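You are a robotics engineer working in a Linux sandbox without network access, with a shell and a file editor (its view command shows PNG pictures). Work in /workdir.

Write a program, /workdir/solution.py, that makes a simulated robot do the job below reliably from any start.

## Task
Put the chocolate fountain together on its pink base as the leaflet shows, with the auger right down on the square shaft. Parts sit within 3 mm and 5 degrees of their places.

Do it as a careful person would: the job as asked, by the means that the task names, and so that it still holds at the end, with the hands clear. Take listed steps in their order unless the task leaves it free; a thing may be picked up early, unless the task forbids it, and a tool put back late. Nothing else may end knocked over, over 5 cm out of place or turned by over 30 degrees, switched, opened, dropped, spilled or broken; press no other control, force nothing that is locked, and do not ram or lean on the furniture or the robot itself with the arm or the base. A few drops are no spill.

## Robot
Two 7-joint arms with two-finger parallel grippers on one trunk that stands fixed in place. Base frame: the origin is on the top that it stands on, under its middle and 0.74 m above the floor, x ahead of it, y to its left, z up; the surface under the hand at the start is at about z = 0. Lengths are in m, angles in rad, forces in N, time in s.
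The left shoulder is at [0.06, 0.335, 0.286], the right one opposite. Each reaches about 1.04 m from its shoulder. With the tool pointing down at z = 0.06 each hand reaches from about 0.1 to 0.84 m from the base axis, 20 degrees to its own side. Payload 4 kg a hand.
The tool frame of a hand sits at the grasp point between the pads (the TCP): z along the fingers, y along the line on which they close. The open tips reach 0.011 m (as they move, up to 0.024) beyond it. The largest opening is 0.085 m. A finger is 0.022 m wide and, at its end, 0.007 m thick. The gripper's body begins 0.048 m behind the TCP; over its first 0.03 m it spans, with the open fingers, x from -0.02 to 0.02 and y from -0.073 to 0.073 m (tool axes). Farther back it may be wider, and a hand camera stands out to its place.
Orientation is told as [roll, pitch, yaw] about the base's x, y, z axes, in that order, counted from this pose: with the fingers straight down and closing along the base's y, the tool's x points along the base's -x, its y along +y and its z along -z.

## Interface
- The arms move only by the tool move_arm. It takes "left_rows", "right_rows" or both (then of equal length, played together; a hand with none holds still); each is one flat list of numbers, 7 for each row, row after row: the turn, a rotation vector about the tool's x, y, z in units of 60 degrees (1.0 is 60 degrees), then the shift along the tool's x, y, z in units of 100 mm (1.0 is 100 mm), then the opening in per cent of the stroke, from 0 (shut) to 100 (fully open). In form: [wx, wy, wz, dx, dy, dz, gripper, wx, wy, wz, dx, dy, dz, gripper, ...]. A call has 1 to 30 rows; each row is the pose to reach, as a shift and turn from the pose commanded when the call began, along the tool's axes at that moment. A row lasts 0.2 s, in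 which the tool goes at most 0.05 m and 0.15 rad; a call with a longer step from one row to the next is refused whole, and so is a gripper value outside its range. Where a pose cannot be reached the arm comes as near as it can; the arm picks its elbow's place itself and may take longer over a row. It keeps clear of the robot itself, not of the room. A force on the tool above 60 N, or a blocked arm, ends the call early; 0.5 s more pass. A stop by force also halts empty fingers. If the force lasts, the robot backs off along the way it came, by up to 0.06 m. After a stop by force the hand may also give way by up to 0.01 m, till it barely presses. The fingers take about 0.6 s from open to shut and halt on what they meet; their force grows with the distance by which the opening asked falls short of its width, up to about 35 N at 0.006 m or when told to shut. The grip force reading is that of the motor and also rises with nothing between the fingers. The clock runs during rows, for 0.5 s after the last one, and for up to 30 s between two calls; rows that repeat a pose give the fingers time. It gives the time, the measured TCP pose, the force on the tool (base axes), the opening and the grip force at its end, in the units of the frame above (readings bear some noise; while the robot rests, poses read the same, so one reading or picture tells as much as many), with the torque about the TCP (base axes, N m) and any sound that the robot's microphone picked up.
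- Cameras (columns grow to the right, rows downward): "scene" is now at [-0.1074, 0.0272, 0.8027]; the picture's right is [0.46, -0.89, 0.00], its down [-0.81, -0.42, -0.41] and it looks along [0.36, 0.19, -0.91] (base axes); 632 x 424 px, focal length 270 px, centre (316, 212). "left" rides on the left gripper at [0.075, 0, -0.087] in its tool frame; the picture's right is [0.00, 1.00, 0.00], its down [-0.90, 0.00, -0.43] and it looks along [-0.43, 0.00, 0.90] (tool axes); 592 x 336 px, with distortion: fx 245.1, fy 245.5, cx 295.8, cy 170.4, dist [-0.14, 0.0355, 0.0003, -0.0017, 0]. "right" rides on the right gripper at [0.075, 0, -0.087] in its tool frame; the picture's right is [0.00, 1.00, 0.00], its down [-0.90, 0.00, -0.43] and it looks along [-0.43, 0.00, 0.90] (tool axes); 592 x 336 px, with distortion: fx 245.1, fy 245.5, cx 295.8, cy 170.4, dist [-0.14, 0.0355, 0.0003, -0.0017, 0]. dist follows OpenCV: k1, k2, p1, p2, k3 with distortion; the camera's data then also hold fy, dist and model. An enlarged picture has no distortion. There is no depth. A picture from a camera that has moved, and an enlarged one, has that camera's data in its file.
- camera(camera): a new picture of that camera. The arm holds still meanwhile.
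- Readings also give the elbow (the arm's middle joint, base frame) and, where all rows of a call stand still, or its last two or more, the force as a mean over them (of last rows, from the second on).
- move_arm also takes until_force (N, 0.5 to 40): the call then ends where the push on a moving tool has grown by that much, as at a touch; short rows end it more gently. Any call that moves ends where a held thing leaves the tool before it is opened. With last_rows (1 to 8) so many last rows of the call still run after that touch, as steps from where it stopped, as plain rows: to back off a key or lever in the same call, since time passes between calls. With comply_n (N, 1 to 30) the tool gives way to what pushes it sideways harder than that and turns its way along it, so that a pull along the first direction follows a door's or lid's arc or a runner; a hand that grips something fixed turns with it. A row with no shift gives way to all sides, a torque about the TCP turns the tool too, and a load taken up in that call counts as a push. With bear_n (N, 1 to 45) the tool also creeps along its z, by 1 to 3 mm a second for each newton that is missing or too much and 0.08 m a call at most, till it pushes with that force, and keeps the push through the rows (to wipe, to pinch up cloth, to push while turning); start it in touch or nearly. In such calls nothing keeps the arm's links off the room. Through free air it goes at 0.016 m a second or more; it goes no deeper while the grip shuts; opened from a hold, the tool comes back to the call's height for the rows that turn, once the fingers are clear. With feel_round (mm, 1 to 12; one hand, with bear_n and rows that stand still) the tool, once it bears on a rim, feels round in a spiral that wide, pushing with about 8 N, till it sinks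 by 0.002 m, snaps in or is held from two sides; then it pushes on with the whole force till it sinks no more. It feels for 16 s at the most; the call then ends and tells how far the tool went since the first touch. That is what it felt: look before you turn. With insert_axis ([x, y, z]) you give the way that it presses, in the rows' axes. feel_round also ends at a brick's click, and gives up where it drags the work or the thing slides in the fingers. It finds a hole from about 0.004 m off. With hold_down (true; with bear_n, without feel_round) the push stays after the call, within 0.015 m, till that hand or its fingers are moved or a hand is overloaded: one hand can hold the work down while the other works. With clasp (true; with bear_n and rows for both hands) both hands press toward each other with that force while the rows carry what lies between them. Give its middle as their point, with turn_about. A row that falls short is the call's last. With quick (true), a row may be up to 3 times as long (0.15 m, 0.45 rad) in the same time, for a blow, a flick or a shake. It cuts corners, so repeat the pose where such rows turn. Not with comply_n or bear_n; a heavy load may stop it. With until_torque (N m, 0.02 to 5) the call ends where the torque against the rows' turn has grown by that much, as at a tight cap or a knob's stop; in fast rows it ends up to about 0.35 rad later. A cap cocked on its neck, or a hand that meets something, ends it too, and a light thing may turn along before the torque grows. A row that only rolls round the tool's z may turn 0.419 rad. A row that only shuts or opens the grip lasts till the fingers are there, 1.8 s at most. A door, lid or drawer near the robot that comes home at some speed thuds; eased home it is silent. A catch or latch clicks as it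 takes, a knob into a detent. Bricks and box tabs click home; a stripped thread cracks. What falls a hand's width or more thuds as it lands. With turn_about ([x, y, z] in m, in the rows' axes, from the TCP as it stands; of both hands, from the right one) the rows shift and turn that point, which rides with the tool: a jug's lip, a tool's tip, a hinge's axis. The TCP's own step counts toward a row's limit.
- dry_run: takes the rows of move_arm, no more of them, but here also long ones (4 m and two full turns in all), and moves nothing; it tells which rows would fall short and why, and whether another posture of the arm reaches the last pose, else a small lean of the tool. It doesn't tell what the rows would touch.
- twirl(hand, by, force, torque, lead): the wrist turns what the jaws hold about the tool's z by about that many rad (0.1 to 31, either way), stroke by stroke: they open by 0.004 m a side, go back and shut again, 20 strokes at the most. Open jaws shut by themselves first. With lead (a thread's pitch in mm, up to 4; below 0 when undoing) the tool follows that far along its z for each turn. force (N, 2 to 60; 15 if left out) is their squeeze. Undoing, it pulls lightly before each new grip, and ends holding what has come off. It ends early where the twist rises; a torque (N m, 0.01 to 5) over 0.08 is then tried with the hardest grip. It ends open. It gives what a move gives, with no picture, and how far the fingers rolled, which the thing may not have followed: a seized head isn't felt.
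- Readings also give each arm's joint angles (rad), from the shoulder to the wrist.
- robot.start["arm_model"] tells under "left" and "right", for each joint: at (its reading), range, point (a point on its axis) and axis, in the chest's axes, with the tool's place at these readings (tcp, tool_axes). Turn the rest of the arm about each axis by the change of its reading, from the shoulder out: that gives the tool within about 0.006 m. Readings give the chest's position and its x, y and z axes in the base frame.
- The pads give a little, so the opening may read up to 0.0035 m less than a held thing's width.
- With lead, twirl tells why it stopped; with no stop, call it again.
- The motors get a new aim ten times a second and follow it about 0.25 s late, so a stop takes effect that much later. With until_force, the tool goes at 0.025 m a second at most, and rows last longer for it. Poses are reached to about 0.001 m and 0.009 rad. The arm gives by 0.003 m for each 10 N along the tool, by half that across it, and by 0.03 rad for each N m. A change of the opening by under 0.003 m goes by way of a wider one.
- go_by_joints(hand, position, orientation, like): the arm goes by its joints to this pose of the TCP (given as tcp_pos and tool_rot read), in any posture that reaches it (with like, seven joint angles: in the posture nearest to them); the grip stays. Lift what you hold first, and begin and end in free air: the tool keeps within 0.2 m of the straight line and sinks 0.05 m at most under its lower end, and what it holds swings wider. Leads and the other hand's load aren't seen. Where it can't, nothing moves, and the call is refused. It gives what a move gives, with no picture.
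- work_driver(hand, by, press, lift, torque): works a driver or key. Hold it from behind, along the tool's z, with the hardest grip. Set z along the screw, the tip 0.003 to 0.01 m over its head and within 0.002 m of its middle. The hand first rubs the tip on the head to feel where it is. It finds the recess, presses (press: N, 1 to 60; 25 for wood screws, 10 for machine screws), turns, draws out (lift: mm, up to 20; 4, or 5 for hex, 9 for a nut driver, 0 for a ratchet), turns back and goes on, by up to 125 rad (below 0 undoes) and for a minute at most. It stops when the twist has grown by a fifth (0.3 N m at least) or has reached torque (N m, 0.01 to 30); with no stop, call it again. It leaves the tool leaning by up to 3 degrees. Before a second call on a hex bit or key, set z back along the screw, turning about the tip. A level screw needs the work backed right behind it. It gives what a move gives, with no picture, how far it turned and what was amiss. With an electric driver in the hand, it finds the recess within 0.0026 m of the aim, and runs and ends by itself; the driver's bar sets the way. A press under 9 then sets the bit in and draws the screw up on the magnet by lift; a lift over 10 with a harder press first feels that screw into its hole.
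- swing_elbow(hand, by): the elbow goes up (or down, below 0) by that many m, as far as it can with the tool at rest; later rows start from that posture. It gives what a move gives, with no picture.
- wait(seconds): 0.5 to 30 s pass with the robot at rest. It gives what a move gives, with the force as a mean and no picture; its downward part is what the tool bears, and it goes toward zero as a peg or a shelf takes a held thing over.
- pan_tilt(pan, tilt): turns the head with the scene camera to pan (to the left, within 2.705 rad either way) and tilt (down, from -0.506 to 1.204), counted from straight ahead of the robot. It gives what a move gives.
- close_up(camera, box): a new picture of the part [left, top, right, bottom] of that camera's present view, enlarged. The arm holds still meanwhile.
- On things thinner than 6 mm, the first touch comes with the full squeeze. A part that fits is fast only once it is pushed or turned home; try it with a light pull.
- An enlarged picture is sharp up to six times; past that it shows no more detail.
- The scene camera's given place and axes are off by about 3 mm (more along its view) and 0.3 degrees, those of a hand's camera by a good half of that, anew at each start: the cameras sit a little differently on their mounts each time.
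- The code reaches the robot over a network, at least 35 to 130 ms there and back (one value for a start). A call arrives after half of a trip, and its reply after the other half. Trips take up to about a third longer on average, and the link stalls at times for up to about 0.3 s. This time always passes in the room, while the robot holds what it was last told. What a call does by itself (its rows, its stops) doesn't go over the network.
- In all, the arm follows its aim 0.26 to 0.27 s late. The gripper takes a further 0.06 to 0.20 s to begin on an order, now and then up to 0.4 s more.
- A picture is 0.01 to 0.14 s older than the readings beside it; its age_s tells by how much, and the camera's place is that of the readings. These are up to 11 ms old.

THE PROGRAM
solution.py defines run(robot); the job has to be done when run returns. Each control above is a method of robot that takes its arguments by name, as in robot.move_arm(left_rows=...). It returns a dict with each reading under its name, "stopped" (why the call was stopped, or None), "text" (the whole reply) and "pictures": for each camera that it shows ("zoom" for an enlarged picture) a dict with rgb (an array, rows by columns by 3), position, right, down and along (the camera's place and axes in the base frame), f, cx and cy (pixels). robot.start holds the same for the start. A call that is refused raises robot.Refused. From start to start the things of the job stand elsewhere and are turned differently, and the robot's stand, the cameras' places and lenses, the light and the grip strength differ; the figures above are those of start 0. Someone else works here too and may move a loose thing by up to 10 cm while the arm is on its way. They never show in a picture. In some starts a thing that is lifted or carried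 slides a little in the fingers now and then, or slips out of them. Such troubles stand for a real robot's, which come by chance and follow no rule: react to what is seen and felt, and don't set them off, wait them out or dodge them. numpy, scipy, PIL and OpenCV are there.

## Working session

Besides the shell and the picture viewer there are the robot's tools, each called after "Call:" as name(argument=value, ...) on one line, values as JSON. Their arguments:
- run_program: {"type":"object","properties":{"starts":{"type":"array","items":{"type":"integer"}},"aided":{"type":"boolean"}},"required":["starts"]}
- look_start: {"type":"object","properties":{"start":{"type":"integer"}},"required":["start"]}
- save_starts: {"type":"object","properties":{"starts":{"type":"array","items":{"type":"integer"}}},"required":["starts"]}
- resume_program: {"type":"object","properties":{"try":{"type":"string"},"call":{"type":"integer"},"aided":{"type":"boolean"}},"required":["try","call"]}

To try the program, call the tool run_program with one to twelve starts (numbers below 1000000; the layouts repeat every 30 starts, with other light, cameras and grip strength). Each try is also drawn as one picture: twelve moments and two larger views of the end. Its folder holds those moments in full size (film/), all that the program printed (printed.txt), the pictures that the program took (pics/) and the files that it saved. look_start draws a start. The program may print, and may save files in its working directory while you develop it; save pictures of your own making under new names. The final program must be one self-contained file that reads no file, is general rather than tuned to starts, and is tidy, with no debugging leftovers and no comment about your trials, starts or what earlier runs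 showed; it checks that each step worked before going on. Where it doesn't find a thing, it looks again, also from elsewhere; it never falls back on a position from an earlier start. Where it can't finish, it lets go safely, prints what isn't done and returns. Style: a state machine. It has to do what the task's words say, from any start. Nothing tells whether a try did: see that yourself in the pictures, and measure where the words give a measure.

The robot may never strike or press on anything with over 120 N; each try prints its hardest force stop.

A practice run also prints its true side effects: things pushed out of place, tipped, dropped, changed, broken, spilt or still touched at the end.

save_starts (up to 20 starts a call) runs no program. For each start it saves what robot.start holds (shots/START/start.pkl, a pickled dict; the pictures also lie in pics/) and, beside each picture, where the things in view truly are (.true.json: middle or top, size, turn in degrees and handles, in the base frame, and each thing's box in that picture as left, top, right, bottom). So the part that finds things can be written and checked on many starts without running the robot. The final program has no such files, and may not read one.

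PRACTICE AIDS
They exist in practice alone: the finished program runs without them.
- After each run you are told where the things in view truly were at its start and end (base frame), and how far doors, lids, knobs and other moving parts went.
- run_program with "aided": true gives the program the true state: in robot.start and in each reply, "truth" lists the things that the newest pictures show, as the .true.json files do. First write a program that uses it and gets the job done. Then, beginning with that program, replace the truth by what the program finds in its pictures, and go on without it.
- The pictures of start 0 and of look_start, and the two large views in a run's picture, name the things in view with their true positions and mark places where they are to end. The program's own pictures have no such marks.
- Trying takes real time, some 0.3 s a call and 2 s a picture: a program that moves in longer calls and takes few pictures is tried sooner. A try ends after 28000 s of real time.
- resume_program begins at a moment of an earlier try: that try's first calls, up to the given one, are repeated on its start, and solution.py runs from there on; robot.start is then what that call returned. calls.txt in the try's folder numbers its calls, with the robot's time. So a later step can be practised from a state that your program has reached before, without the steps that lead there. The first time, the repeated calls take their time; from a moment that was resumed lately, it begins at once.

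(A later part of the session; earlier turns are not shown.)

```bash
cd /workdir && cat src/a_base.py src/b_parts.py
```

```text
"""Put the chocolate fountain together on its pink base, in the leaflet's order.

Every part is a solid of revolution with a few ribs, so it is found and measured by fitting the
edges of its model to the pictures. A planner picks hand, grasp and posture for each part, and a
state machine fetches it, lowers it by touch and checks that it sits.
Lengths are in m and angles in rad; only the parts' drawings are written in mm.
"""
from dataclasses import dataclass
from functools import lru_cache

import cv2
import numpy as np
from scipy.optimize import least_squares
from scipy.sparse.csgraph import shortest_path
from scipy.spatial.transform import Rotation

MM = 1e-3
DEG = np.pi / 180
HANDS = ("left", "right")
UP = np.array([0.0, 0.0, 1.0])
FINGERS_DOWN = np.diag([-1.0, 1.0, -1.0])


def other(hand):
    return HANDS[1 - HANDS.index(hand)]


class GiveUp(Exception):
    """The job cannot go on."""


# ---------------------------------------------------------------- frames

def turn(vector):
    """Rotation matrices for rotation vectors of any leading shape."""
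    vector = np.asarray(vector, float)
    return Rotation.from_rotvec(vector.reshape(-1, 3)).as_matrix().reshape(vector.shape + (3,))


def turn_of(matrix):
    return Rotation.from_matrix(matrix.reshape(-1, 3, 3)).as_rotvec().reshape(matrix.shape[:-1])


def about_z(angle):
    return turn(np.multiply.outer(angle, UP))


def frame(place=(0, 0, 0), axes=np.eye(3)):
    place, axes = np.asarray(place, float), np.asarray(axes, float)
    pose = np.zeros(np.broadcast_shapes(place.shape[:-1], axes.shape[:-2]) + (4, 4))
    pose[..., :3, :3], pose[..., :3, 3], pose[..., 3, 3] = axes, place, 1
    return pose


def upright(x, y, z=0.0, yaw=0.0):
    return frame(np.stack(np.broadcast_arrays(x, y, z), -1), about_z(yaw))


def shifted(pose, by):
    return frame(pose[..., :3, 3] + by, pose[..., :3, :3])


def carry(pose, points):
    return points @ np.swapaxes(pose[..., :3, :3], -1, -2) + pose[..., None, :3, 3]


def local(pose, points):
    return (points - pose[..., None, :3, 3]) @ pose[..., :3, :3]


def blend(start, end, share):
    """The pose that lies the given share of the way from one pose to another."""
    swing = turn_of(start[:3, :3].T @ end[:3, :3])
    return frame(start[:3, 3] + np.multiply.outer(share, end[:3, 3] - start[:3, 3]),
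                 start[:3, :3] @ turn(np.multiply.outer(share, swing)))


def yaw_of(pose):
    return np.arctan2(pose[..., 1, 0] - pose[..., 0, 1], pose[..., 0, 0] + pose[..., 1, 1])


def lean_of(pose):
    return np.arccos(np.clip(pose[2, 2], -1, 1))


def apart(one, other):
    return np.linalg.norm(one[:2, 3] - other[:2, 3])


def offset(one, other):
    """How far and by what angle two poses differ."""
    return np.linalg.norm(one[:3, 3] - other[:3, 3]), np.linalg.norm(turn_of(one[:3, :3].T @ other[:3, :3]))


def wrap(angle, period=2 * np.pi):
    return (angle + period / 2) % period - period / 2


def unit(vectors):
    return vectors / (np.linalg.norm(vectors, axis=-1, keepdims=True) + 1e-12)


def polar(radius, angle, height):
    return np.stack(np.broadcast_arrays(radius * np.cos(angle), radius * np.sin(angle), height), -1)


# ---------------------------------------------------------------- the parts

CELL = 0.25
AURA = 130


def lookup(image, columns, rows):
    return image[np.clip(rows + 0.5, 0, image.shape[0] - 1).astype(np.int32),
                 np.clip(columns + 0.5, 0, image.shape[1] - 1).astype(np.int32)]


def stroke(corners, step=1.0):
    """Points along a line through the corners (mm), and its direction at each."""
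    corners = np.asarray(corners, float)
    points, ways = [], []
    for start, end in zip(corners, corners[1:]):
        count = max(1, round(np.linalg.norm(end - start) / step))
        points.append(start + np.outer((np.arange(count) + 0.5) / count, end - start))
        ways.append(np.tile(unit(end - start), (count, 1)))
    return np.vstack(points), np.vstack(ways)


def section_map(outline, size):
    cells = np.zeros(size, np.uint8)
    cv2.fillPoly(cells, [np.round((np.array(outline) / CELL - 0.5) * 16).astype(np.int32)], 1, shift=4)
    return cells.astype(bool)


@dataclass
class Ribs:
    """What breaks a part's roundness: count equal features, with the edges of one of them."""
    count: int
    lines: list
    section: list = None
    covers: object = None


@dataclass(eq=False)
class Part:
    """A solid of revolution: its half section (r, z), the circles and walls that show as edges."""
    name: str
    section: list
    rings: list
    walls: list
    ribs: Ribs = None

    def __post_init__(self):
        corners = np.array(self.section + (self.ribs and self.ribs.section or []), float)
        self.radius, self.height = corners.max(0) * MM
        self.period = 2 * np.pi / self.ribs.count if self.ribs else 0.0
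        size = (corners.max(0)[::-1] / CELL + 2).astype(int)
        self.body = section_map(self.section, size)
        self.rib_body = section_map(self.ribs.section, size) if self.ribs and self.ribs.section else None
        air = np.ones((round(self.height / MM) + 2 * AURA, round(self.radius / MM) + AURA), np.uint8)
        for outline in filter(None, (self.section, self.ribs and self.ribs.section)):
            cv2.fillPoly(air, [np.rint(np.add(outline, (0, AURA))).astype(np.int32)], 0)
        self.aura = cv2.distanceTransform(air, cv2.DIST_L2, cv2.DIST_MASK_PRECISE) * MM
        hull = cv2.approxPolyDP(cv2.convexHull(corners.astype(np.float32)), 2, True)[:, 0]
        self.skin = np.vstack([polar(r, np.linspace(0, 2 * np.pi, 1 + int(r / 4.5), endpoint=False), z)
                               for r, z in np.vstack([hull, stroke(np.vstack([hull, hull[:1]]), 40)[0]])]) * MM

    def middle(self, pose):
        return pose[..., :3, 3] + pose[..., :3, 2] * self.height / 2

    def distance(self, points):
        """How far points in the part's frame are from it, with its ribs taken as going all round."""
        return lookup(self.aura, np.hypot(points[..., 0], points[..., 1]) / MM, points[..., 2] / MM + AURA)

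    def contains(self, points):
        x, y, z = np.moveaxis(points / MM, -1, 0)
        r = np.hypot(x, y)
        row, column = np.floor(z / CELL).astype(int), (r / CELL).astype(int)
        near = (row >= 0) & (row < self.body.shape[0]) & (column < self.body.shape[1])
        inside = np.zeros(r.shape, bool)
        inside[near] = self.body[row[near], column[near]]
        if self.rib_body is not None:
            near[near] = self.rib_body[row[near], column[near]]
            inside[near] |= self.ribs.covers(r[near], wrap(np.arctan2(y[near], x[near]), self.period), z[near])
        return inside

    def hides(self, points, eye, skip=0.0):
        """Whether the part stands between points and an eye, all in its own frame."""
        way = unit(eye - points)
        flat = np.maximum((way[:, :2] ** 2).sum(1), 1e-9)
        middle = -(points[:, :2] * way[:, :2]).sum(1) / flat
        spread = middle ** 2 - ((points[:, :2] ** 2).sum(1) - self.radius ** 2) / flat
        half = np.sqrt(np.maximum(spread, 0))
        ends = np.sort((np.array([[0], [self.height]]) - points[:, 2]) / (way[:, 2] + 1e-9), 0)
        first = np.maximum(np.maximum(middle - half, ends[0]), skip)
        last = np.minimum(middle + half, ends[1])
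        hidden = np.zeros(len(points), bool)
        rays = np.flatnonzero((spread > 0) & (last > first))
        if len(rays):
            steps = np.linspace(first[rays], last[rays], int((last - first)[rays].max() / (0.8 * MM)) + 2)
            hidden[rays] = self.contains(points[rays] + steps[..., None] * way[rays]).any(0)
        return hidden

    def edges(self, eye, step):
        """The edge points that an eye sees, their directions, and which belong to the ribs."""
        step, (x, y, z) = step / MM, eye / MM
        points, ways = [], []
        for r, height in self.rings:
            angle = np.linspace(0, 2 * np.pi, max(10, int(2 * np.pi * r / step)), endpoint=False)
            points.append(polar(r, angle, height))
            ways.append(polar(1, angle + np.pi / 2, 0))
        for wall in self.walls:
            at, along = stroke(wall, step)
            cosine = (at[:, 0] + along[:, 0] * (z - at[:, 1]) / along[:, 1]) / (np.hypot(x, y) + 1e-9)
            at, along, cosine = (v[abs(cosine) < 1] for v in (at, along, cosine))
            for side in (1, -1):
                angle = np.arctan2(y, x) + side * np.arccos(cosine)
                points.append(polar(at[:, 0], angle, at[:, 1]))
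                ways.append(polar(along[:, 0], angle, along[:, 1]))
        round_count = sum(map(len, points))
        for line in self.ribs.lines if self.ribs else ():
            at, along = stroke(line, step)
            for axes in about_z(np.arange(self.ribs.count) * self.period):
                points.append(at @ axes.T)
                ways.append(along @ axes.T)
        points, ways = np.vstack(points) * MM, np.vstack(ways)
        ribbed = np.arange(len(points)) >= round_count
        sight = unit(eye - points)
        across = np.cross(sight, ways)
        aside = 0.45 * MM * unit(across)
        seen = ~(self.hides(points + aside, eye, 0.7 * MM) & self.hides(points - aside, eye, 0.7 * MM))
        seen &= np.linalg.norm(across, axis=1) > 0.25
        return points[seen], ways[seen], ribbed[seen]


def arc(radius, half, height, count=4):
    return list(polar(radius, np.linspace(-half, half, count), height))


def tier(name, rim, collar, bore, top):
    shoulder = top - 12
    angle = np.linspace(0, 87, 13) * DEG
    dome = list(zip(collar + (rim - collar) * np.cos(angle), 2 + (shoulder - 1.5) * np.sin(angle)))
    section = [(rim, 0)] + dome + [(collar, shoulder), (collar, top), (bore, top), (bore, shoulder - 1.5), (rim - 12, 10),
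                                   (rim - 2, 0)]
    return Part(name, section, [(rim, 0), (collar, top), (bore, top), (bore, shoulder - 1.5)],
                [dome, [(collar, shoulder), (collar, top)]])


def shaft():
    lines = [[(4, 4, 69), (4, 4, 81)], [(4, -4, 81), (4, 4, 81), (2.2, 2.2, 84), (2.2, -2.2, 84)]]
    return Ribs(4, lines, [(0, 69), (5.7, 69), (5.7, 81), (3.1, 84), (0, 84)],
                lambda r, angle, z: r * np.cos(angle) < np.interp(z, (81, 84), (4, 2.2)))


def lugs(inner=26.3, outer=30.3, half=15 * DEG, foot=2.6, top=19.5):
    lines = [arc(outer, half, top), arc(inner, half, top)]
    for side in (half, -half):
        lines += [polar(np.array([outer, outer, inner, inner]), side, np.array([foot, top, top, foot]))]
    return Ribs(4, lines, [(inner, foot), (outer, foot), (outer, top), (inner, top)],
                lambda r, angle, z: abs(angle) < half)


def flight(turns, radius=13.0):
    """Points on the upper face of the auger's flight, so many turns on from its upper end."""
    return polar(radius, (2 * turns + 1) * np.pi, 132 + 17.2 * turns)


def flights(thick=1.2):
    edge = flight(np.linspace(-6.5, 0, 200))
    foot, top = edge[0, 2] - thick, edge[-1, 2]
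    return Ribs(1, [edge, edge - thick * UP, flight(0, np.array([5, 13]))], [(4, foot), (13, foot), (13, top), (4, top)],
                lambda r, angle, z: (flight(angle / (2 * np.pi) - 0.5)[..., 2] - z) % 17.2 < thick)


def windows(radius=24.7, size=4.5, height=7.0):
    angle = np.linspace(0, 2 * np.pi, 11)
    return Ribs(4, [polar(radius, size * np.cos(angle) / radius, height + size * np.sin(angle))])


def fins(half=1.1):
    section = [(7.5, 0), (19.5, 0), (21.5, 3), (21.5, 4.5), (7.5, 7.5)]
    lines = [[(r, side, z) for r, z in section] for side in (half, -half)]
    return Ribs(6, lines + [[(21.5, -half, 4), (21.5, half, 4)]], section,
                lambda r, angle, z: r * abs(np.sin(angle)) < half)


BASE = Part("base", [(0, 0), (70, 0), (70, 8), (66.2, 50), (60, 56.4), (8.8, 56.4), (8.8, 68), (7.4, 69.4), (0, 69.4)],
            [(66.2, 50), (60, 56.4), (8.8, 56.4), (7.4, 69.4)], [[(70, 8), (66.2, 50)], [(8.8, 56.4), (8.8, 68)]], shaft())
BASIN = Part("basin", [(9.3, 0), (68, 0), (82.7, 35.8), (79.7, 35.8), (66, 2.6), (12.4, 2.6), (12.4, 11.7), (9.3, 11.7)],
             [(82.7, 35.8), (79.7, 35.8), (68, 0), (66, 2.6), (12.4, 11.7), (9.3, 11.7)], [[(68, 0), (82.7, 35.8)]], lugs())
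AUGER = Part("auger", [(0, 0), (13, 0), (13, 3), (8.8, 4), (8.8, 17), (4.7, 18), (4.7, 139), (2.6, 143), (2.6, 164),
                       (1.2, 166), (0, 166)], [(13, 0), (13, 3), (2.6, 164), (1.2, 166)],
             [[(8.8, 4), (8.8, 17)], [(4.7, 18), (4.7, 139), (2.6, 143), (2.6, 164)]], flights())
STOREYS = [(24.7, 0, 62), (22.7, 62, 96), (20.3, 96, 129), (18.0, 129, 155)]
TOWER = Part("tower", [(15, 0)] + [(r, z) for r, low, high in STOREYS for z in (low, high - 1)] + [(17.3, 155), (15, 155)],
             [(24.7, 0), (15, 155), (17.3, 155)] + [(r, high - 1) for r, low, high in STOREYS[:3]],
             [[(r, low), (r, high - 1)] for r, low, high in STOREYS], windows())
LARGE = tier("large tier", 58.1, 26.4, 23.3, 35)
MIDDLE = tier("middle tier", 47.6, 23.9, 20.9, 32)
SMALL = tier("small tier", 36.6, 21.4, 18.4, 29)
CROWN = Part("crown", [(18.5, 0), (21.8, 0), (21.8, 9.5), (24.9, 12.6), (27.6, 28), (25, 28), (22.3, 11.5), (14.4, 11.5),
                       (14.4, 9.5), (18.5, 9.5)], [(27.6, 28), (25, 28), (22.3, 11.5), (14.4, 11.5), (21.8, 0), (24.9, 12.6)],
             [[(21.8, 0), (21.8, 9.5)], [(24.9, 12.6), (27.6, 28)]])
STABILISER = Part("stabiliser", [(0, 0), (8, 0), (8, 29.5), (4.5, 33), (0, 33)], [(8, 29.5), (4.5, 33)],
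                  [[(8, 0), (8, 29.5)]], fins())
PARTS = (BASE, BASIN, AUGER, TOWER, LARGE, MIDDLE, SMALL, CROWN, STABILISER)


@dataclass(frozen=True)
class Step:
    """One step of the leaflet. Heights are in mm; seat and entry are those of the part's foot above the table."""
    part: Part
    seat: float          # where it ends
    entry: float         # where it begins to slip over what is there already
    width: float         # between the fingers
    fingertip: float     # the fingers' lowest point above the part's foot
    tilts: tuple         # the least, the best and the greatest angle (degrees) between fingers and axis


STEPS = (Step(BASIN, 56.4, 84, 59.5, 6.5, (0, 0, 45)),
         Step(AUGER, 69.4, 84, 26, 103, (0, 0, 90)),
         Step(TOWER, 59.7, 235.4, 36, 131, (0, 0, 90)),
         Step(LARGE, 100, 235.4, 52.5, 24.5, (56, 62, 70)),
         Step(MIDDLE, 138, 235.4, 47.5, 21.5, (46, 55, 70)),
         Step(SMALL, 172.5, 235.4, 42.5, 18.5, (0, 0, 65)),
         Step(CROWN, 205, 235.4, 55.4, 12, (0, 0, 65)),
         Step(STABILISER, 218, 235.4, 16, 18, (0, 0, 65)))
```

```bash
cd /workdir && cat src/c_vision.py
```

```text
# ---------------------------------------------------------------- pictures

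def camera_pose(data):
    return frame(data["position"], turn(turn_of(np.column_stack([data["right"], data["down"], data["along"]]))))


class View:
    """A camera's geometry, corrected by what is known of its mount's error."""

    def __init__(self, data, given, mount):
        self.size = np.array(data["rgb"].shape[1::-1])
        self.focal = np.array([data["f"], data.get("fy", data["f"])], float)
        self.centre = np.array([data["cx"], data["cy"]]) - 0.5
        self.lens, self.given = data.get("dist"), given
        self.set_mount(mount)

    def set_mount(self, mount):
        self.pose = self.given @ frame(mount[:3], turn(mount[3:]))
        self.eye = self.pose[:3, 3]

    def project(self, points):
        seen = (points - self.eye) @ self.pose[:3, :3]
        flat = seen[..., :2] / np.maximum(seen[..., 2:], 1e-3)
        if self.lens is not None:
            k1, k2, p1, p2 = self.lens[:4]
            flat = np.clip(flat, -3, 3)
            x, y, r2 = flat[..., 0], flat[..., 1], (flat ** 2).sum(-1)
            flat = flat * (1 + k1 * r2 + k2 * r2 ** 2)[..., None] + np.stack(
                [2 * p1 * x * y + p2 * (r2 + 2 * x * x), 2 * p2 * x * y + p1 * (r2 + 2 * y * y)], -1)
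        return self.centre + self.focal * flat

    def trace(self, poses, points, ways):
        """The pixels of a thing's edge points, and the edges' normals there."""
        pixels = self.project(carry(poses, points))
        return pixels, unit(self.project(carry(poses, points + ways * 0.1 * MM)) - pixels)[..., ::-1] * (-1, 1)

    def shows(self, points, border=3):
        pixels = self.project(points)
        return ((pixels >= border) & (pixels < self.size - border)).all(-1)

    def grain(self, point):
        """How much of the world one pixel spans at a point."""
        return max((point - self.eye) @ self.pose[:3, 2], 0.02) / self.focal[0]


class Picture(View):
    def __init__(self, data, mount):
        super().__init__(data, camera_pose(data), mount)
        self.tones = cv2.GaussianBlur(np.log(data["rgb"].astype(np.float32) + 20), (0, 0), 0.7)
        green = cv2.GaussianBlur(np.log(data["rgb"] + np.float32(8)) @ np.float32((-0.7, 1, -0.3)), (0, 0), 1)
        self.hue = green - np.percentile(green, 90)
        self.green = np.clip((self.hue + 0.14) / 0.08, 0, 1)

    def table_at(self, points):
        """How much the picture looks like the green table at these points, from 0 to 1."""
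        return lookup(self.green, *np.moveaxis(self.project(points), -1, 0))

    def sample(self, image, pixels):
        pixels = pixels.astype(np.float32)
        return cv2.remap(image, pixels[..., 0], pixels[..., 1], cv2.INTER_LINEAR, borderMode=cv2.BORDER_REPLICATE)


def edge_field(tones, blur):
    """Each pixel's edge as a complex number: its sureness, at twice the angle of its normal."""
    slope = (cv2.Sobel(tones, cv2.CV_32F, 1, 0) + 1j * cv2.Sobel(tones, cv2.CV_32F, 0, 1)) / 8
    doubled = (slope * slope).mean(-1)
    doubled /= abs(doubled) + 0.015 ** 2
    return cv2.GaussianBlur(doubled.real, (0, 0), blur) + 1j * cv2.GaussianBlur(doubled.imag, (0, 0), blur)


class Edges:
    """A picture's edges, on a coarser scale."""

    def __init__(self, picture, shrink, blur):
        self.shrink = min(1.0, shrink)
        small = cv2.resize(picture.tones, None, fx=self.shrink, fy=self.shrink, interpolation=cv2.INTER_AREA)
        self.field = np.pad(edge_field(small, blur)[1:-1, 1:-1], 1)

    def agreement(self, pixels, normals):
        """From 1 where an edge with that normal runs through the pixel, to -1 where one runs across."""
        pixels = (pixels + 0.5) * self.shrink - 0.5
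        return (lookup(self.field, pixels[..., 0], pixels[..., 1]) * (normals[..., 0] - 1j * normals[..., 1]) ** 2).real


@dataclass
class Fit:
    """A part's pose in a picture, and the edge points (in the part's frame) that bear it out."""
    picture: Picture
    pose: np.ndarray
    match: float = 0.0
    cover: float = 0.0
    rib_match: float = 0.0
    points: np.ndarray = None
    normals: np.ndarray = None
    pixels: np.ndarray = None
    rise: float = 0.0

    def sound(self):
        return self.match > 0.36 and self.cover > 0.25

    def misses(self, pose):
        return ((self.picture.project(carry(pose, self.points)) - self.pixels) * self.normals).sum(-1)


class Fitter:
    """Fits one part to one picture. hidden(points, eye) tells what other things cover."""

    def __init__(self, picture, part, pose, hidden):
        self.picture, self.part, self.hidden = picture, part, hidden
        self.grain = picture.grain(part.middle(pose))
        self.edges = Edges(picture, self.grain / (0.5 * MM), 0.7)

    def outline(self, pose, step):
        """The visible edge points, their normals in the picture, which are ribs, and the share in view."""
        points, ways, ribbed = self.part.edges(local(pose, self.picture.eye)[0], step)
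        placed = carry(pose, points)
        seen = self.picture.shows(placed) & ~self.hidden(placed, self.picture.eye)
        return points[seen], self.picture.trace(pose, points[seen], ways[seen])[1], ribbed[seen], seen.mean()

    def best_of(self, pose, changes, ribs_only=False):
        """Of the poses pose @ changes, the one whose edges agree best with the picture, and its score."""
        points, normals, ribbed, _ = self.outline(pose, max(2 * MM, self.part.radius / 12) if not ribs_only else MM)
        if ribs_only:
            points, normals = points[ribbed], normals[ribbed]
        scores = self.edges.agreement(self.picture.project(carry(pose @ changes, points)), normals).sum(-1) / (len(points) + 10)
        return scores.max(), pose @ changes[scores.argmax()]

    def search(self, pose, reach, turns=1, depth=0.0):
        """The best pose on a grid across the part's axis and to some depth along it, in so many turns about it."""
        step = max(0.7 * MM, self.grain)
        across, along = (np.arange(-(span // size), span // size + 1) * size for span, size in ((reach, step), (depth, 2 * step)))
        grid = upright(*(v.ravel() for v in np.meshgrid(across, across, along)))
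        tries = [self.best_of(pose @ upright(0, 0, 0, k * self.part.period / turns), grid) for k in range(turns)]
        return max(tries, key=lambda found: found[0])[1]

    def search_turn(self, pose, turns=30):
        tries = [self.best_of(pose @ upright(0, 0, 0, yaw), np.eye(4)[None], True)
                 for yaw in np.arange(turns) * self.part.period / turns]
        return max(tries, key=lambda found: found[0])[1]

    def edge_offsets(self, pixels, normals, reach):
        """How far along each normal the likeliest edge lies (pixels), and whether there is one."""
        span = int(reach * 1.5) + 2
        ticks = np.arange(-span - 1, span + 2.0)
        strip = sum(self.picture.sample(self.picture.tones, pixels[:, None] + ticks[:, None] * normals[:, None]
                                        + side * normals[:, None, ::-1] * (1, -1)) for side in (-1.5, 0, 1.5)) / 3
        slope = np.sqrt(((strip[:, 2:] - strip[:, :-2]) ** 2).mean(-1)) / 2
        before, here, after = slope[:, :-2], slope[:, 1:-1], slope[:, 2:]
        peak = (here > before) & (here >= after) & (here > 0.012) & (here > 0.2 * slope.max(1, keepdims=True))
        offset = ticks[2:-2] + 0.5 * (after - before) / np.maximum(2 * here - before - after, 1e-6)
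        merit = peak * here / (here + 0.03) * np.exp(-0.5 * (offset / reach) ** 2)
        choice = np.arange(len(pixels)), merit.argmax(1)
        return offset[choice], merit[choice] > 0.02

    def refine(self, pose, slack, ribs=True, pivot=0.0):
        """Draws the model onto the edges. slack: how freely it may shift and turn about a height on its axis."""
        slack = np.array(slack, float)
        free = np.flatnonzero(slack)
        hinge, back = pose @ upright(0, 0, pivot), upright(0, 0, -pivot)
        change = np.zeros(6)

        def posed(change):
            return hinge @ frame(change[..., :3], turn(change[..., 3:])) @ back

        for index, reach in enumerate((1.2, 1.0, 0.7, 0.5, 0.4, 0.3)):
            reach = max(reach * MM / self.grain, 1.0)
            if index % 3 == 0:
                points, normals, ribbed, cover = self.outline(posed(change), max(MM, 2 * self.grain))
                used = ~ribbed | ribs
                if used.sum() < 20:
                    return Fit(self.picture, pose)
            pixels = self.picture.project(carry(posed(change), points))
            offset, found = self.edge_offsets(pixels, normals, reach)
            moved = self.picture.project(carry(posed(change + 1e-5 * np.eye(6)[free]), points))
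            slopes = ((moved - pixels) * normals).sum(-1).T / 1e-5
            stiffness, step = np.diag(slack[free] ** -2.0), np.zeros(len(free))
            for _ in range(4):
                weight = (found & used) / (1 + ((offset - slopes @ step) / (0.5 * reach)) ** 2) ** 2 / 4
                step = np.linalg.solve(slopes.T * weight @ slopes + stiffness,
                                       slopes.T @ (weight * offset) - stiffness @ change[free])
            change[free] += step
        good = found & (abs(offset - slopes @ step) < max(0.35 * MM / self.grain, 0.8))
        sure = good * np.clip(self.edges.agreement(pixels, normals) * 3, 0, 1)
        kept = good & used
        return Fit(self.picture, posed(change), sure[used].mean(), cover, sure[ribbed].sum() / (ribbed.sum() + 5),
                   points[kept], normals[kept], (pixels + offset[:, None] * normals)[kept])

    def standing(self, pose, reach):
        """Fits the part as standing on the plane of the pose, within reach of it."""
        slim = self.part in (AUGER, STABILISER)
        found = self.search(self.search(pose, reach, 6 if slim else 1), 0.002, 12 if slim else 1, 0.003 * (self.part is not AUGER))
        fit = self.refine(found, (0.01, 0.01, 0.001, 0, 0, 0.5 * slim), ribs=slim)
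        if fit.sound() and self.part.ribs and not slim:
            ribbed = self.refine(self.search_turn(fit.pose), (0, 0, 0, 0, 0, 0.1))
            fit.points = carry(np.linalg.inv(ribbed.pose) @ fit.pose, fit.points)
            fit.pose, fit.rib_match = ribbed.pose, ribbed.rib_match
        if fit.sound():
            sight = carry(fit.pose, fit.points).mean(0) - self.picture.eye
            fit.rise = (fit.pose - pose)[:3, 3] @ pose[:3, 2]
            fit.pose = shifted(fit.pose, -fit.rise * sight * (sight @ pose[:3, 2]) / ((sight @ pose[:3, 2]) ** 2 + 0.02 * sight @ sight))
        return fit
```

```bash
cd /workdir && cat src/d_arm.py src/e_rig.py
```

```text
# ---------------------------------------------------------------- the arms and the room

STROKE = 0.085
PAD_HALF = 0.011
PAD_BALLS = 16
LINK_BALLS = 12


def tip_reach(opening):
    """How far beyond the TCP the fingers end; they grow longer as they shut."""
    return np.interp(opening, (0.026, 0.04, 0.055, 0.07, STROKE), (0.0225, 0.0215, 0.02, 0.0165, 0.011))


def hand_balls(opening):
    """Balls (x, y, z, radius) in the tool frame that fill pads, finger links, palm, camera and wrist."""
    half, tip = opening / 2, tip_reach(opening)
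    balls = [(x, side * (half + 0.004), tip - back, 0.006)
             for side in (1, -1) for x in (0.006, -0.006) for back in (0.006, 0.016, 0.026, 0.036)]
    for side in (1, -1):
        balls += [(0, side * (half + 0.015), tip - 0.045, 0.016), (0, side * (half / 2 + 0.033), -0.06, 0.02),
                  (0, side * 0.04, -0.085, 0.021), (0, side * (half / 2 + 0.006), -0.06, 0.02),
                  (0.062, side * 0.03, -0.152, 0.023)]
    balls += [(0, 0, -0.073, 0.025), (-0.044, 0, -0.094, 0.017), (-0.044, 0, -0.11, 0.017), (0.085, 0, -0.099, 0.02),
              (0.06, 0, -0.12, 0.016), (0.062, 0, -0.152, 0.023), (0, 0, -0.112, 0.041), (0, 0, -0.145, 0.045)]
    return np.array(balls + [(0, 0, -back, 0.053) for back in (0.185, 0.225, 0.265, 0.31)])


def grasps(step, yaw, tilt):
    """Tool poses in the part's frame, leaning by tilt with the camera uppermost."""
    axes = turn(np.multiply.outer(tilt, (0, 1, 0))) @ FINGERS_DOWN
    corner = polar(PAD_HALF * np.cos(2 * tilt), 0, step.fingertip * MM)
    return upright(0, 0, 0, yaw) @ frame(corner - axes @ (-PAD_HALF, 0, tip_reach(step.width * MM)), axes)


def backed(tool, by):
    return tool @ upright(0, 0, -by)


def dread(gap, wanted):
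    """A cost that grows from nothing at the wanted gap to one at none, and is endless beyond."""
    return np.where(gap > 0, np.clip(1 - gap / wanted, 0, 1) ** 2, np.inf)


def from_line(points, start, end):
    way = np.subtract(end, start)
    share = np.clip((points - start) @ way / (way @ way), 0, 1)
    return np.linalg.norm(points - start - share[..., None] * way, axis=-1)


class Arm:
    """One arm's kinematics, for many postures at once."""

    def __init__(self, model, chest):
        self.rest = np.array(model["at"])
        self.low, self.high = np.transpose(model["range"])
        self.axes, self.points = unit(np.array(model["axis"])), np.add(model["point"], chest)
        self.tool = frame(np.add(model["tcp"], chest), turn(turn_of(np.transpose(model["tool_axes"]))))
        self.foot = self.points[0] * (1, 1, 0)
        self.skews = np.cross(np.eye(3), self.axes[:, None])

    def forward(self, joints):
        """The tool's pose, and a point and the direction of each joint's axis."""
        angles = (joints - self.rest)[..., None, None]
        turns = np.eye(3) + np.sin(angles) * self.skews + (1 - np.cos(angles)) * (self.skews @ self.skews)
        axes, place = np.broadcast_to(np.eye(3), joints.shape[:-1] + (3, 3)), 0.0
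        points, ways = [], []
        for index, point in enumerate(self.points):
            points.append(axes @ point + place)
            ways.append(axes @ self.axes[index])
            axes = axes @ turns[..., index, :, :]
            place = points[-1] - axes @ point
        return frame(place, axes) @ self.tool, np.stack(points, -2), np.stack(ways, -2)

    def solve(self, joints, goals, rounds):
        """Steps the postures toward tool poses with the least joint motion; also tells what is left over."""
        for _ in range(rounds):
            tools, points, ways = self.forward(joints)
            place = tools[..., :3, 3]
            error = np.concatenate([3 * (goals[..., :3, 3] - place),
                                    turn_of(goals[..., :3, :3] @ np.swapaxes(tools[..., :3, :3], -1, -2))], -1)
            slopes = np.concatenate([3 * np.cross(ways, place[..., None, :] - points), ways], -1)
            square = np.swapaxes(slopes, -1, -2) @ slopes + 1e-3 * np.eye(6)
            step = (slopes @ np.linalg.solve(square, error[..., None]))[..., 0]
            step /= np.maximum(abs(step).max(-1, keepdims=True) / 0.5, 1)
            joints = np.clip(joints + step, self.low, self.high)
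        return joints, np.linalg.norm(error, axis=-1)

    def track(self, joints, paths):
        """The postures along paths of tool poses, and whether each path can be followed."""
        postures, fine = [], True
        for goals in np.swapaxes(paths, 0, 1):
            joints, left = self.solve(joints, goals, 3)
            postures.append(joints)
            fine = fine & (left < 0.01)
        return np.stack(postures, 1), fine

    def freedom(self, joints):
        """How far a posture is from the nearest joint limit, and from a stretched elbow."""
        return np.minimum(np.minimum(joints - self.low, self.high - joints).min(-1), joints[..., 3] - 0.3)

    def strain(self, postures):
        """The cost of paths that come near a joint limit or a straight wrist."""
        return 3 * dread(self.freedom(postures).min(1) - 0.08, 0.35) + dread(abs(postures[..., 5]).min(1) + 0.01, 0.5)

    def balls(self, joints, opening):
        """Centres and radii of the balls that fill the hand, the forearm and the upper arm."""
        tools, points, _ = self.forward(joints)
        hand = hand_balls(opening)
        shoulder, elbow, wrist = (points[..., None, index, :] for index in (1, 3, 5))
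        share = np.linspace(0, 1, LINK_BALLS // 2, endpoint=False)[:, None]
        centres = [carry(tools, hand[:, :3]), elbow + share[::-1] * (wrist - elbow), shoulder + share * (elbow - shoulder)]
        return np.concatenate(centres, -2), np.append(hand[:, 3], np.full(LINK_BALLS, 0.06))


class Room:
    """What is known of the table and of what stands on it."""

    LEAFLET = np.array([(x, y, z) for x in (-0.21, 0.21) for y, z in ((-0.097, 0), (0.056, 0.265), (0.097, 0))])
    FACES = np.array([(1, 0, 0, 0.21), (-1, 0, 0, 0.21), (0, -0.866, 0.5, 0.085), (0, 0.988, 0.153, 0.096), (0, 0, 1, 0.265)])
    POLE = (((0, 0, 0), (0, 0, 0.17), 0.065), ((0, 0, 0.14), (-0.13, 0, 0.78), 0.04), ((-0.15, 0, 0.8), (-0.1, 0, 0.8), 0.09))

    def __init__(self):
        self.ends = self.far = self.leaflet = None
        self.poses = {}

    def floor(self):
        """The height under which something not yet found may stand."""
        return 0.27 if self.leaflet is None else 0.17 if len(self.poses) < len(PARTS) else 0.0

    def from_leaflet(self, points):
        if self.leaflet is None:
            return np.ones(points.shape[:-1])
        return (local(self.leaflet, points) @ self.FACES[:, :3].T - self.FACES[:, 3]).max(-1)

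    def from_parts(self, points, parts):
        gaps = np.ones(points.shape[:-1])
        for part in parts:
            gaps = np.minimum(gaps, part.distance(local(self.poses[part], points)))
        return gaps

    def distance(self, points, but=()):
        """From everything but the table top and the named parts. Either end of the table may meet a wall."""
        x, y, z = np.moveaxis(points, -1, 0)
        gaps = [y - self.ends[0] + 0.04, self.ends[1] + 0.04 - y, np.maximum(self.far + 0.03 - x, z - 0.33), x + 0.3,
                self.from_leaflet(points), self.from_parts(points, [part for part in self.poses if part not in but])]
        return np.min(gaps + [from_line(points, start, end) - radius for start, end, radius in self.POLE], 0)

    def hides(self, points, eye, but=()):
        """Whether the leaflet, the pole or a known part stands between points and an eye."""
        hidden = np.zeros(len(points), bool)
        if self.leaflet is not None:
            start, end = (local(self.leaflet, v) @ self.FACES[:, :3].T - self.FACES[:, 3] - 0.004 for v in (points, eye))
            share = start / (start - end + 1e-12)
            hidden |= np.where(start > 0, np.where(end > 0, 2, share), 0).max(1) <= np.where(end > 0, share, 1).min(1)
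        for part, pose in self.poses.items():
            if part not in but:
                hidden |= part.hides(local(pose, points), local(pose, eye)[0])
        return hidden


def behind_balls(points, eye, centres, radii):
    way = points - eye
    length = np.linalg.norm(way, axis=1, keepdims=True)
    along = way / length @ (centres - eye).T
    return ((((centres - eye) ** 2).sum(1) - along ** 2 < radii ** 2) & (along > radii) & (along < length)).any(1)


# ---------------------------------------------------------------- the controls

class Rig:
    """The robot's controls and readings, in terms of poses."""

    def __init__(self, robot):
        self.robot, self.now = robot, dict(robot.start)
        self.arms = {hand: Arm(self.now["arm_model"][hand], self.now["chest position"]) for hand in HANDS}
        self.grips = dict.fromkeys(HANDS, 100.0)
        self.wholes = dict(self.now["pictures"])
        self.mounts = {camera: np.zeros(6) for camera in self.wholes}
        self.lenses = {hand: np.linalg.inv(self.tool(hand)) @ camera_pose(self.wholes[hand]) for hand in HANDS}

    def call(self, control, **arguments):
        reply = getattr(self.robot, control)(**arguments)
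        self.now.update(reply)
        return reply

    def tool(self, hand):
        axes = Rotation.from_euler("xyz", self.now[hand + "_tool_rot"]).as_matrix() @ FINGERS_DOWN
        return frame(self.now[hand + "_tcp_pos"], axes)

    def joints(self, hand):
        return np.array(self.now[hand + "_joint angles"])

    def opening(self, hand):
        return self.now[hand + "_opening"]

    def force(self, hand):
        return np.array(self.now[hand + "_force"])

    def rows(self, hand, poses):
        steps = np.linalg.inv(self.tool(hand)) @ np.array(poses)
        table = [turn_of(steps[:, :3, :3]) / (60 * DEG), steps[:, :3, 3] * 10, np.full((len(steps), 1), self.grips[hand])]
        return {hand + "_rows": np.hstack(table).ravel().tolist()}

    def play(self, hand, poses, **guard):
        """Runs one row for each pose, and tells whether all of them ran."""
        while len(poses):
            count = 1
            while count < min(30, len(poses)) and offset(self.tool(hand), poses[count])[1] < 2.6:
                count += 1
            if self.call("move_arm", **self.rows(hand, poses[:count]), **guard)["stopped"]:
                return False
            poses = poses[count:]
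        return True

    def follow(self, hand, poses, pace=0.025, **guard):
        """Moves the tool through the poses at so much a row, and tells whether nothing stopped it."""
        rows = [self.tool(hand)]
        for pose in poses:
            distance, angle = offset(rows[-1], pose)
            count = max(1, int(np.ceil(max(distance / pace, angle / min(0.13, 6 * pace)))))
            rows += list(blend(rows[-1], pose, np.arange(1, count + 1) / count))
        return self.play(hand, rows[1:], **guard)

    def shift(self, hand, by, pace, **guard):
        """Moves the tool without a turn, by whole mm: the arm does not resolve less, and would hunt."""
        return self.follow(hand, [shifted(self.tool(hand), np.round(by, 3))], pace, **guard)

    def reaches(self, hand, poses):
        """Whether the arm's own controller can follow the poses from where it stands."""
        picks = np.unique(np.linspace(0, len(poses) - 1, 30).round().astype(int))
        return "fall short" not in self.robot.dry_run(**self.rows(hand, np.array(poses)[picks]))["text"]

    def grip(self, hand, opening):
        self.grips[hand] = float(np.clip(100 * opening / STROKE, 0, 100))
        self.play(hand, [self.tool(hand)] * 2)

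    def swing(self, hand, goal, splits=3):
        """Goes straight in the joints to a posture, in stretches that keep the tool near a straight line."""
        start = self.joints(hand)
        tools = self.arms[hand].forward(np.linspace(start, goal, 11))[0]
        places = tools[:, :3, 3]
        direct = (np.linalg.norm(places - np.linspace(places[0], places[-1], 11), axis=1).max() < 0.08
                  and places[:, 2].min() > places[[0, -1], 2].min() - 0.025 and abs(goal - start)[:6].max() < 1.3)
        if direct or not splits:
            angles = Rotation.from_matrix(tools[-1, :3, :3] @ FINGERS_DOWN).as_euler("xyz")
            try:
                reply = self.call("go_by_joints", hand=hand, position=places[-1].tolist(),
                                  orientation=angles.tolist(), like=goal.tolist())
                return not reply["stopped"] and abs(self.joints(hand) - goal).max() < 0.3
            except self.robot.Refused:
                if not splits:
                    return False
        return self.swing(hand, (start + goal) / 2, splits - 1) and self.swing(hand, goal, splits - 1)

    def view(self, camera):
        """The camera's present geometry, without taking a picture."""
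        given = self.tool(camera) @ self.lenses[camera] if camera in HANDS else camera_pose(self.wholes[camera])
        return View(self.wholes[camera], given, self.mounts[camera])

    def picture(self, camera):
        self.wholes[camera] = self.call("camera", camera=camera)["pictures"][camera]
        return Picture(self.wholes[camera], self.mounts[camera])

    def turn_head(self, pan, tilt):
        self.call("pan_tilt", pan=float(pan), tilt=float(tilt))
        return self.picture("scene")

    def zoom(self, camera, points):
        """An enlarged picture that takes in the points."""
        view = self.view(camera)
        view.set_mount(np.zeros(6))
        pixels = np.clip(view.project(points), 0, view.size)
        size = view.size * np.clip(((np.ptp(pixels, axis=0) + 8) / view.size).max(), 1 / 6, 1)
        corner = np.clip((pixels.min(0) + pixels.max(0) - size) / 2, 0, view.size - size)
        box = np.append(corner, corner + size).round().astype(int).tolist()
        return Picture(self.call("close_up", camera=camera, box=box)["pictures"]["zoom"], self.mounts[camera])
```

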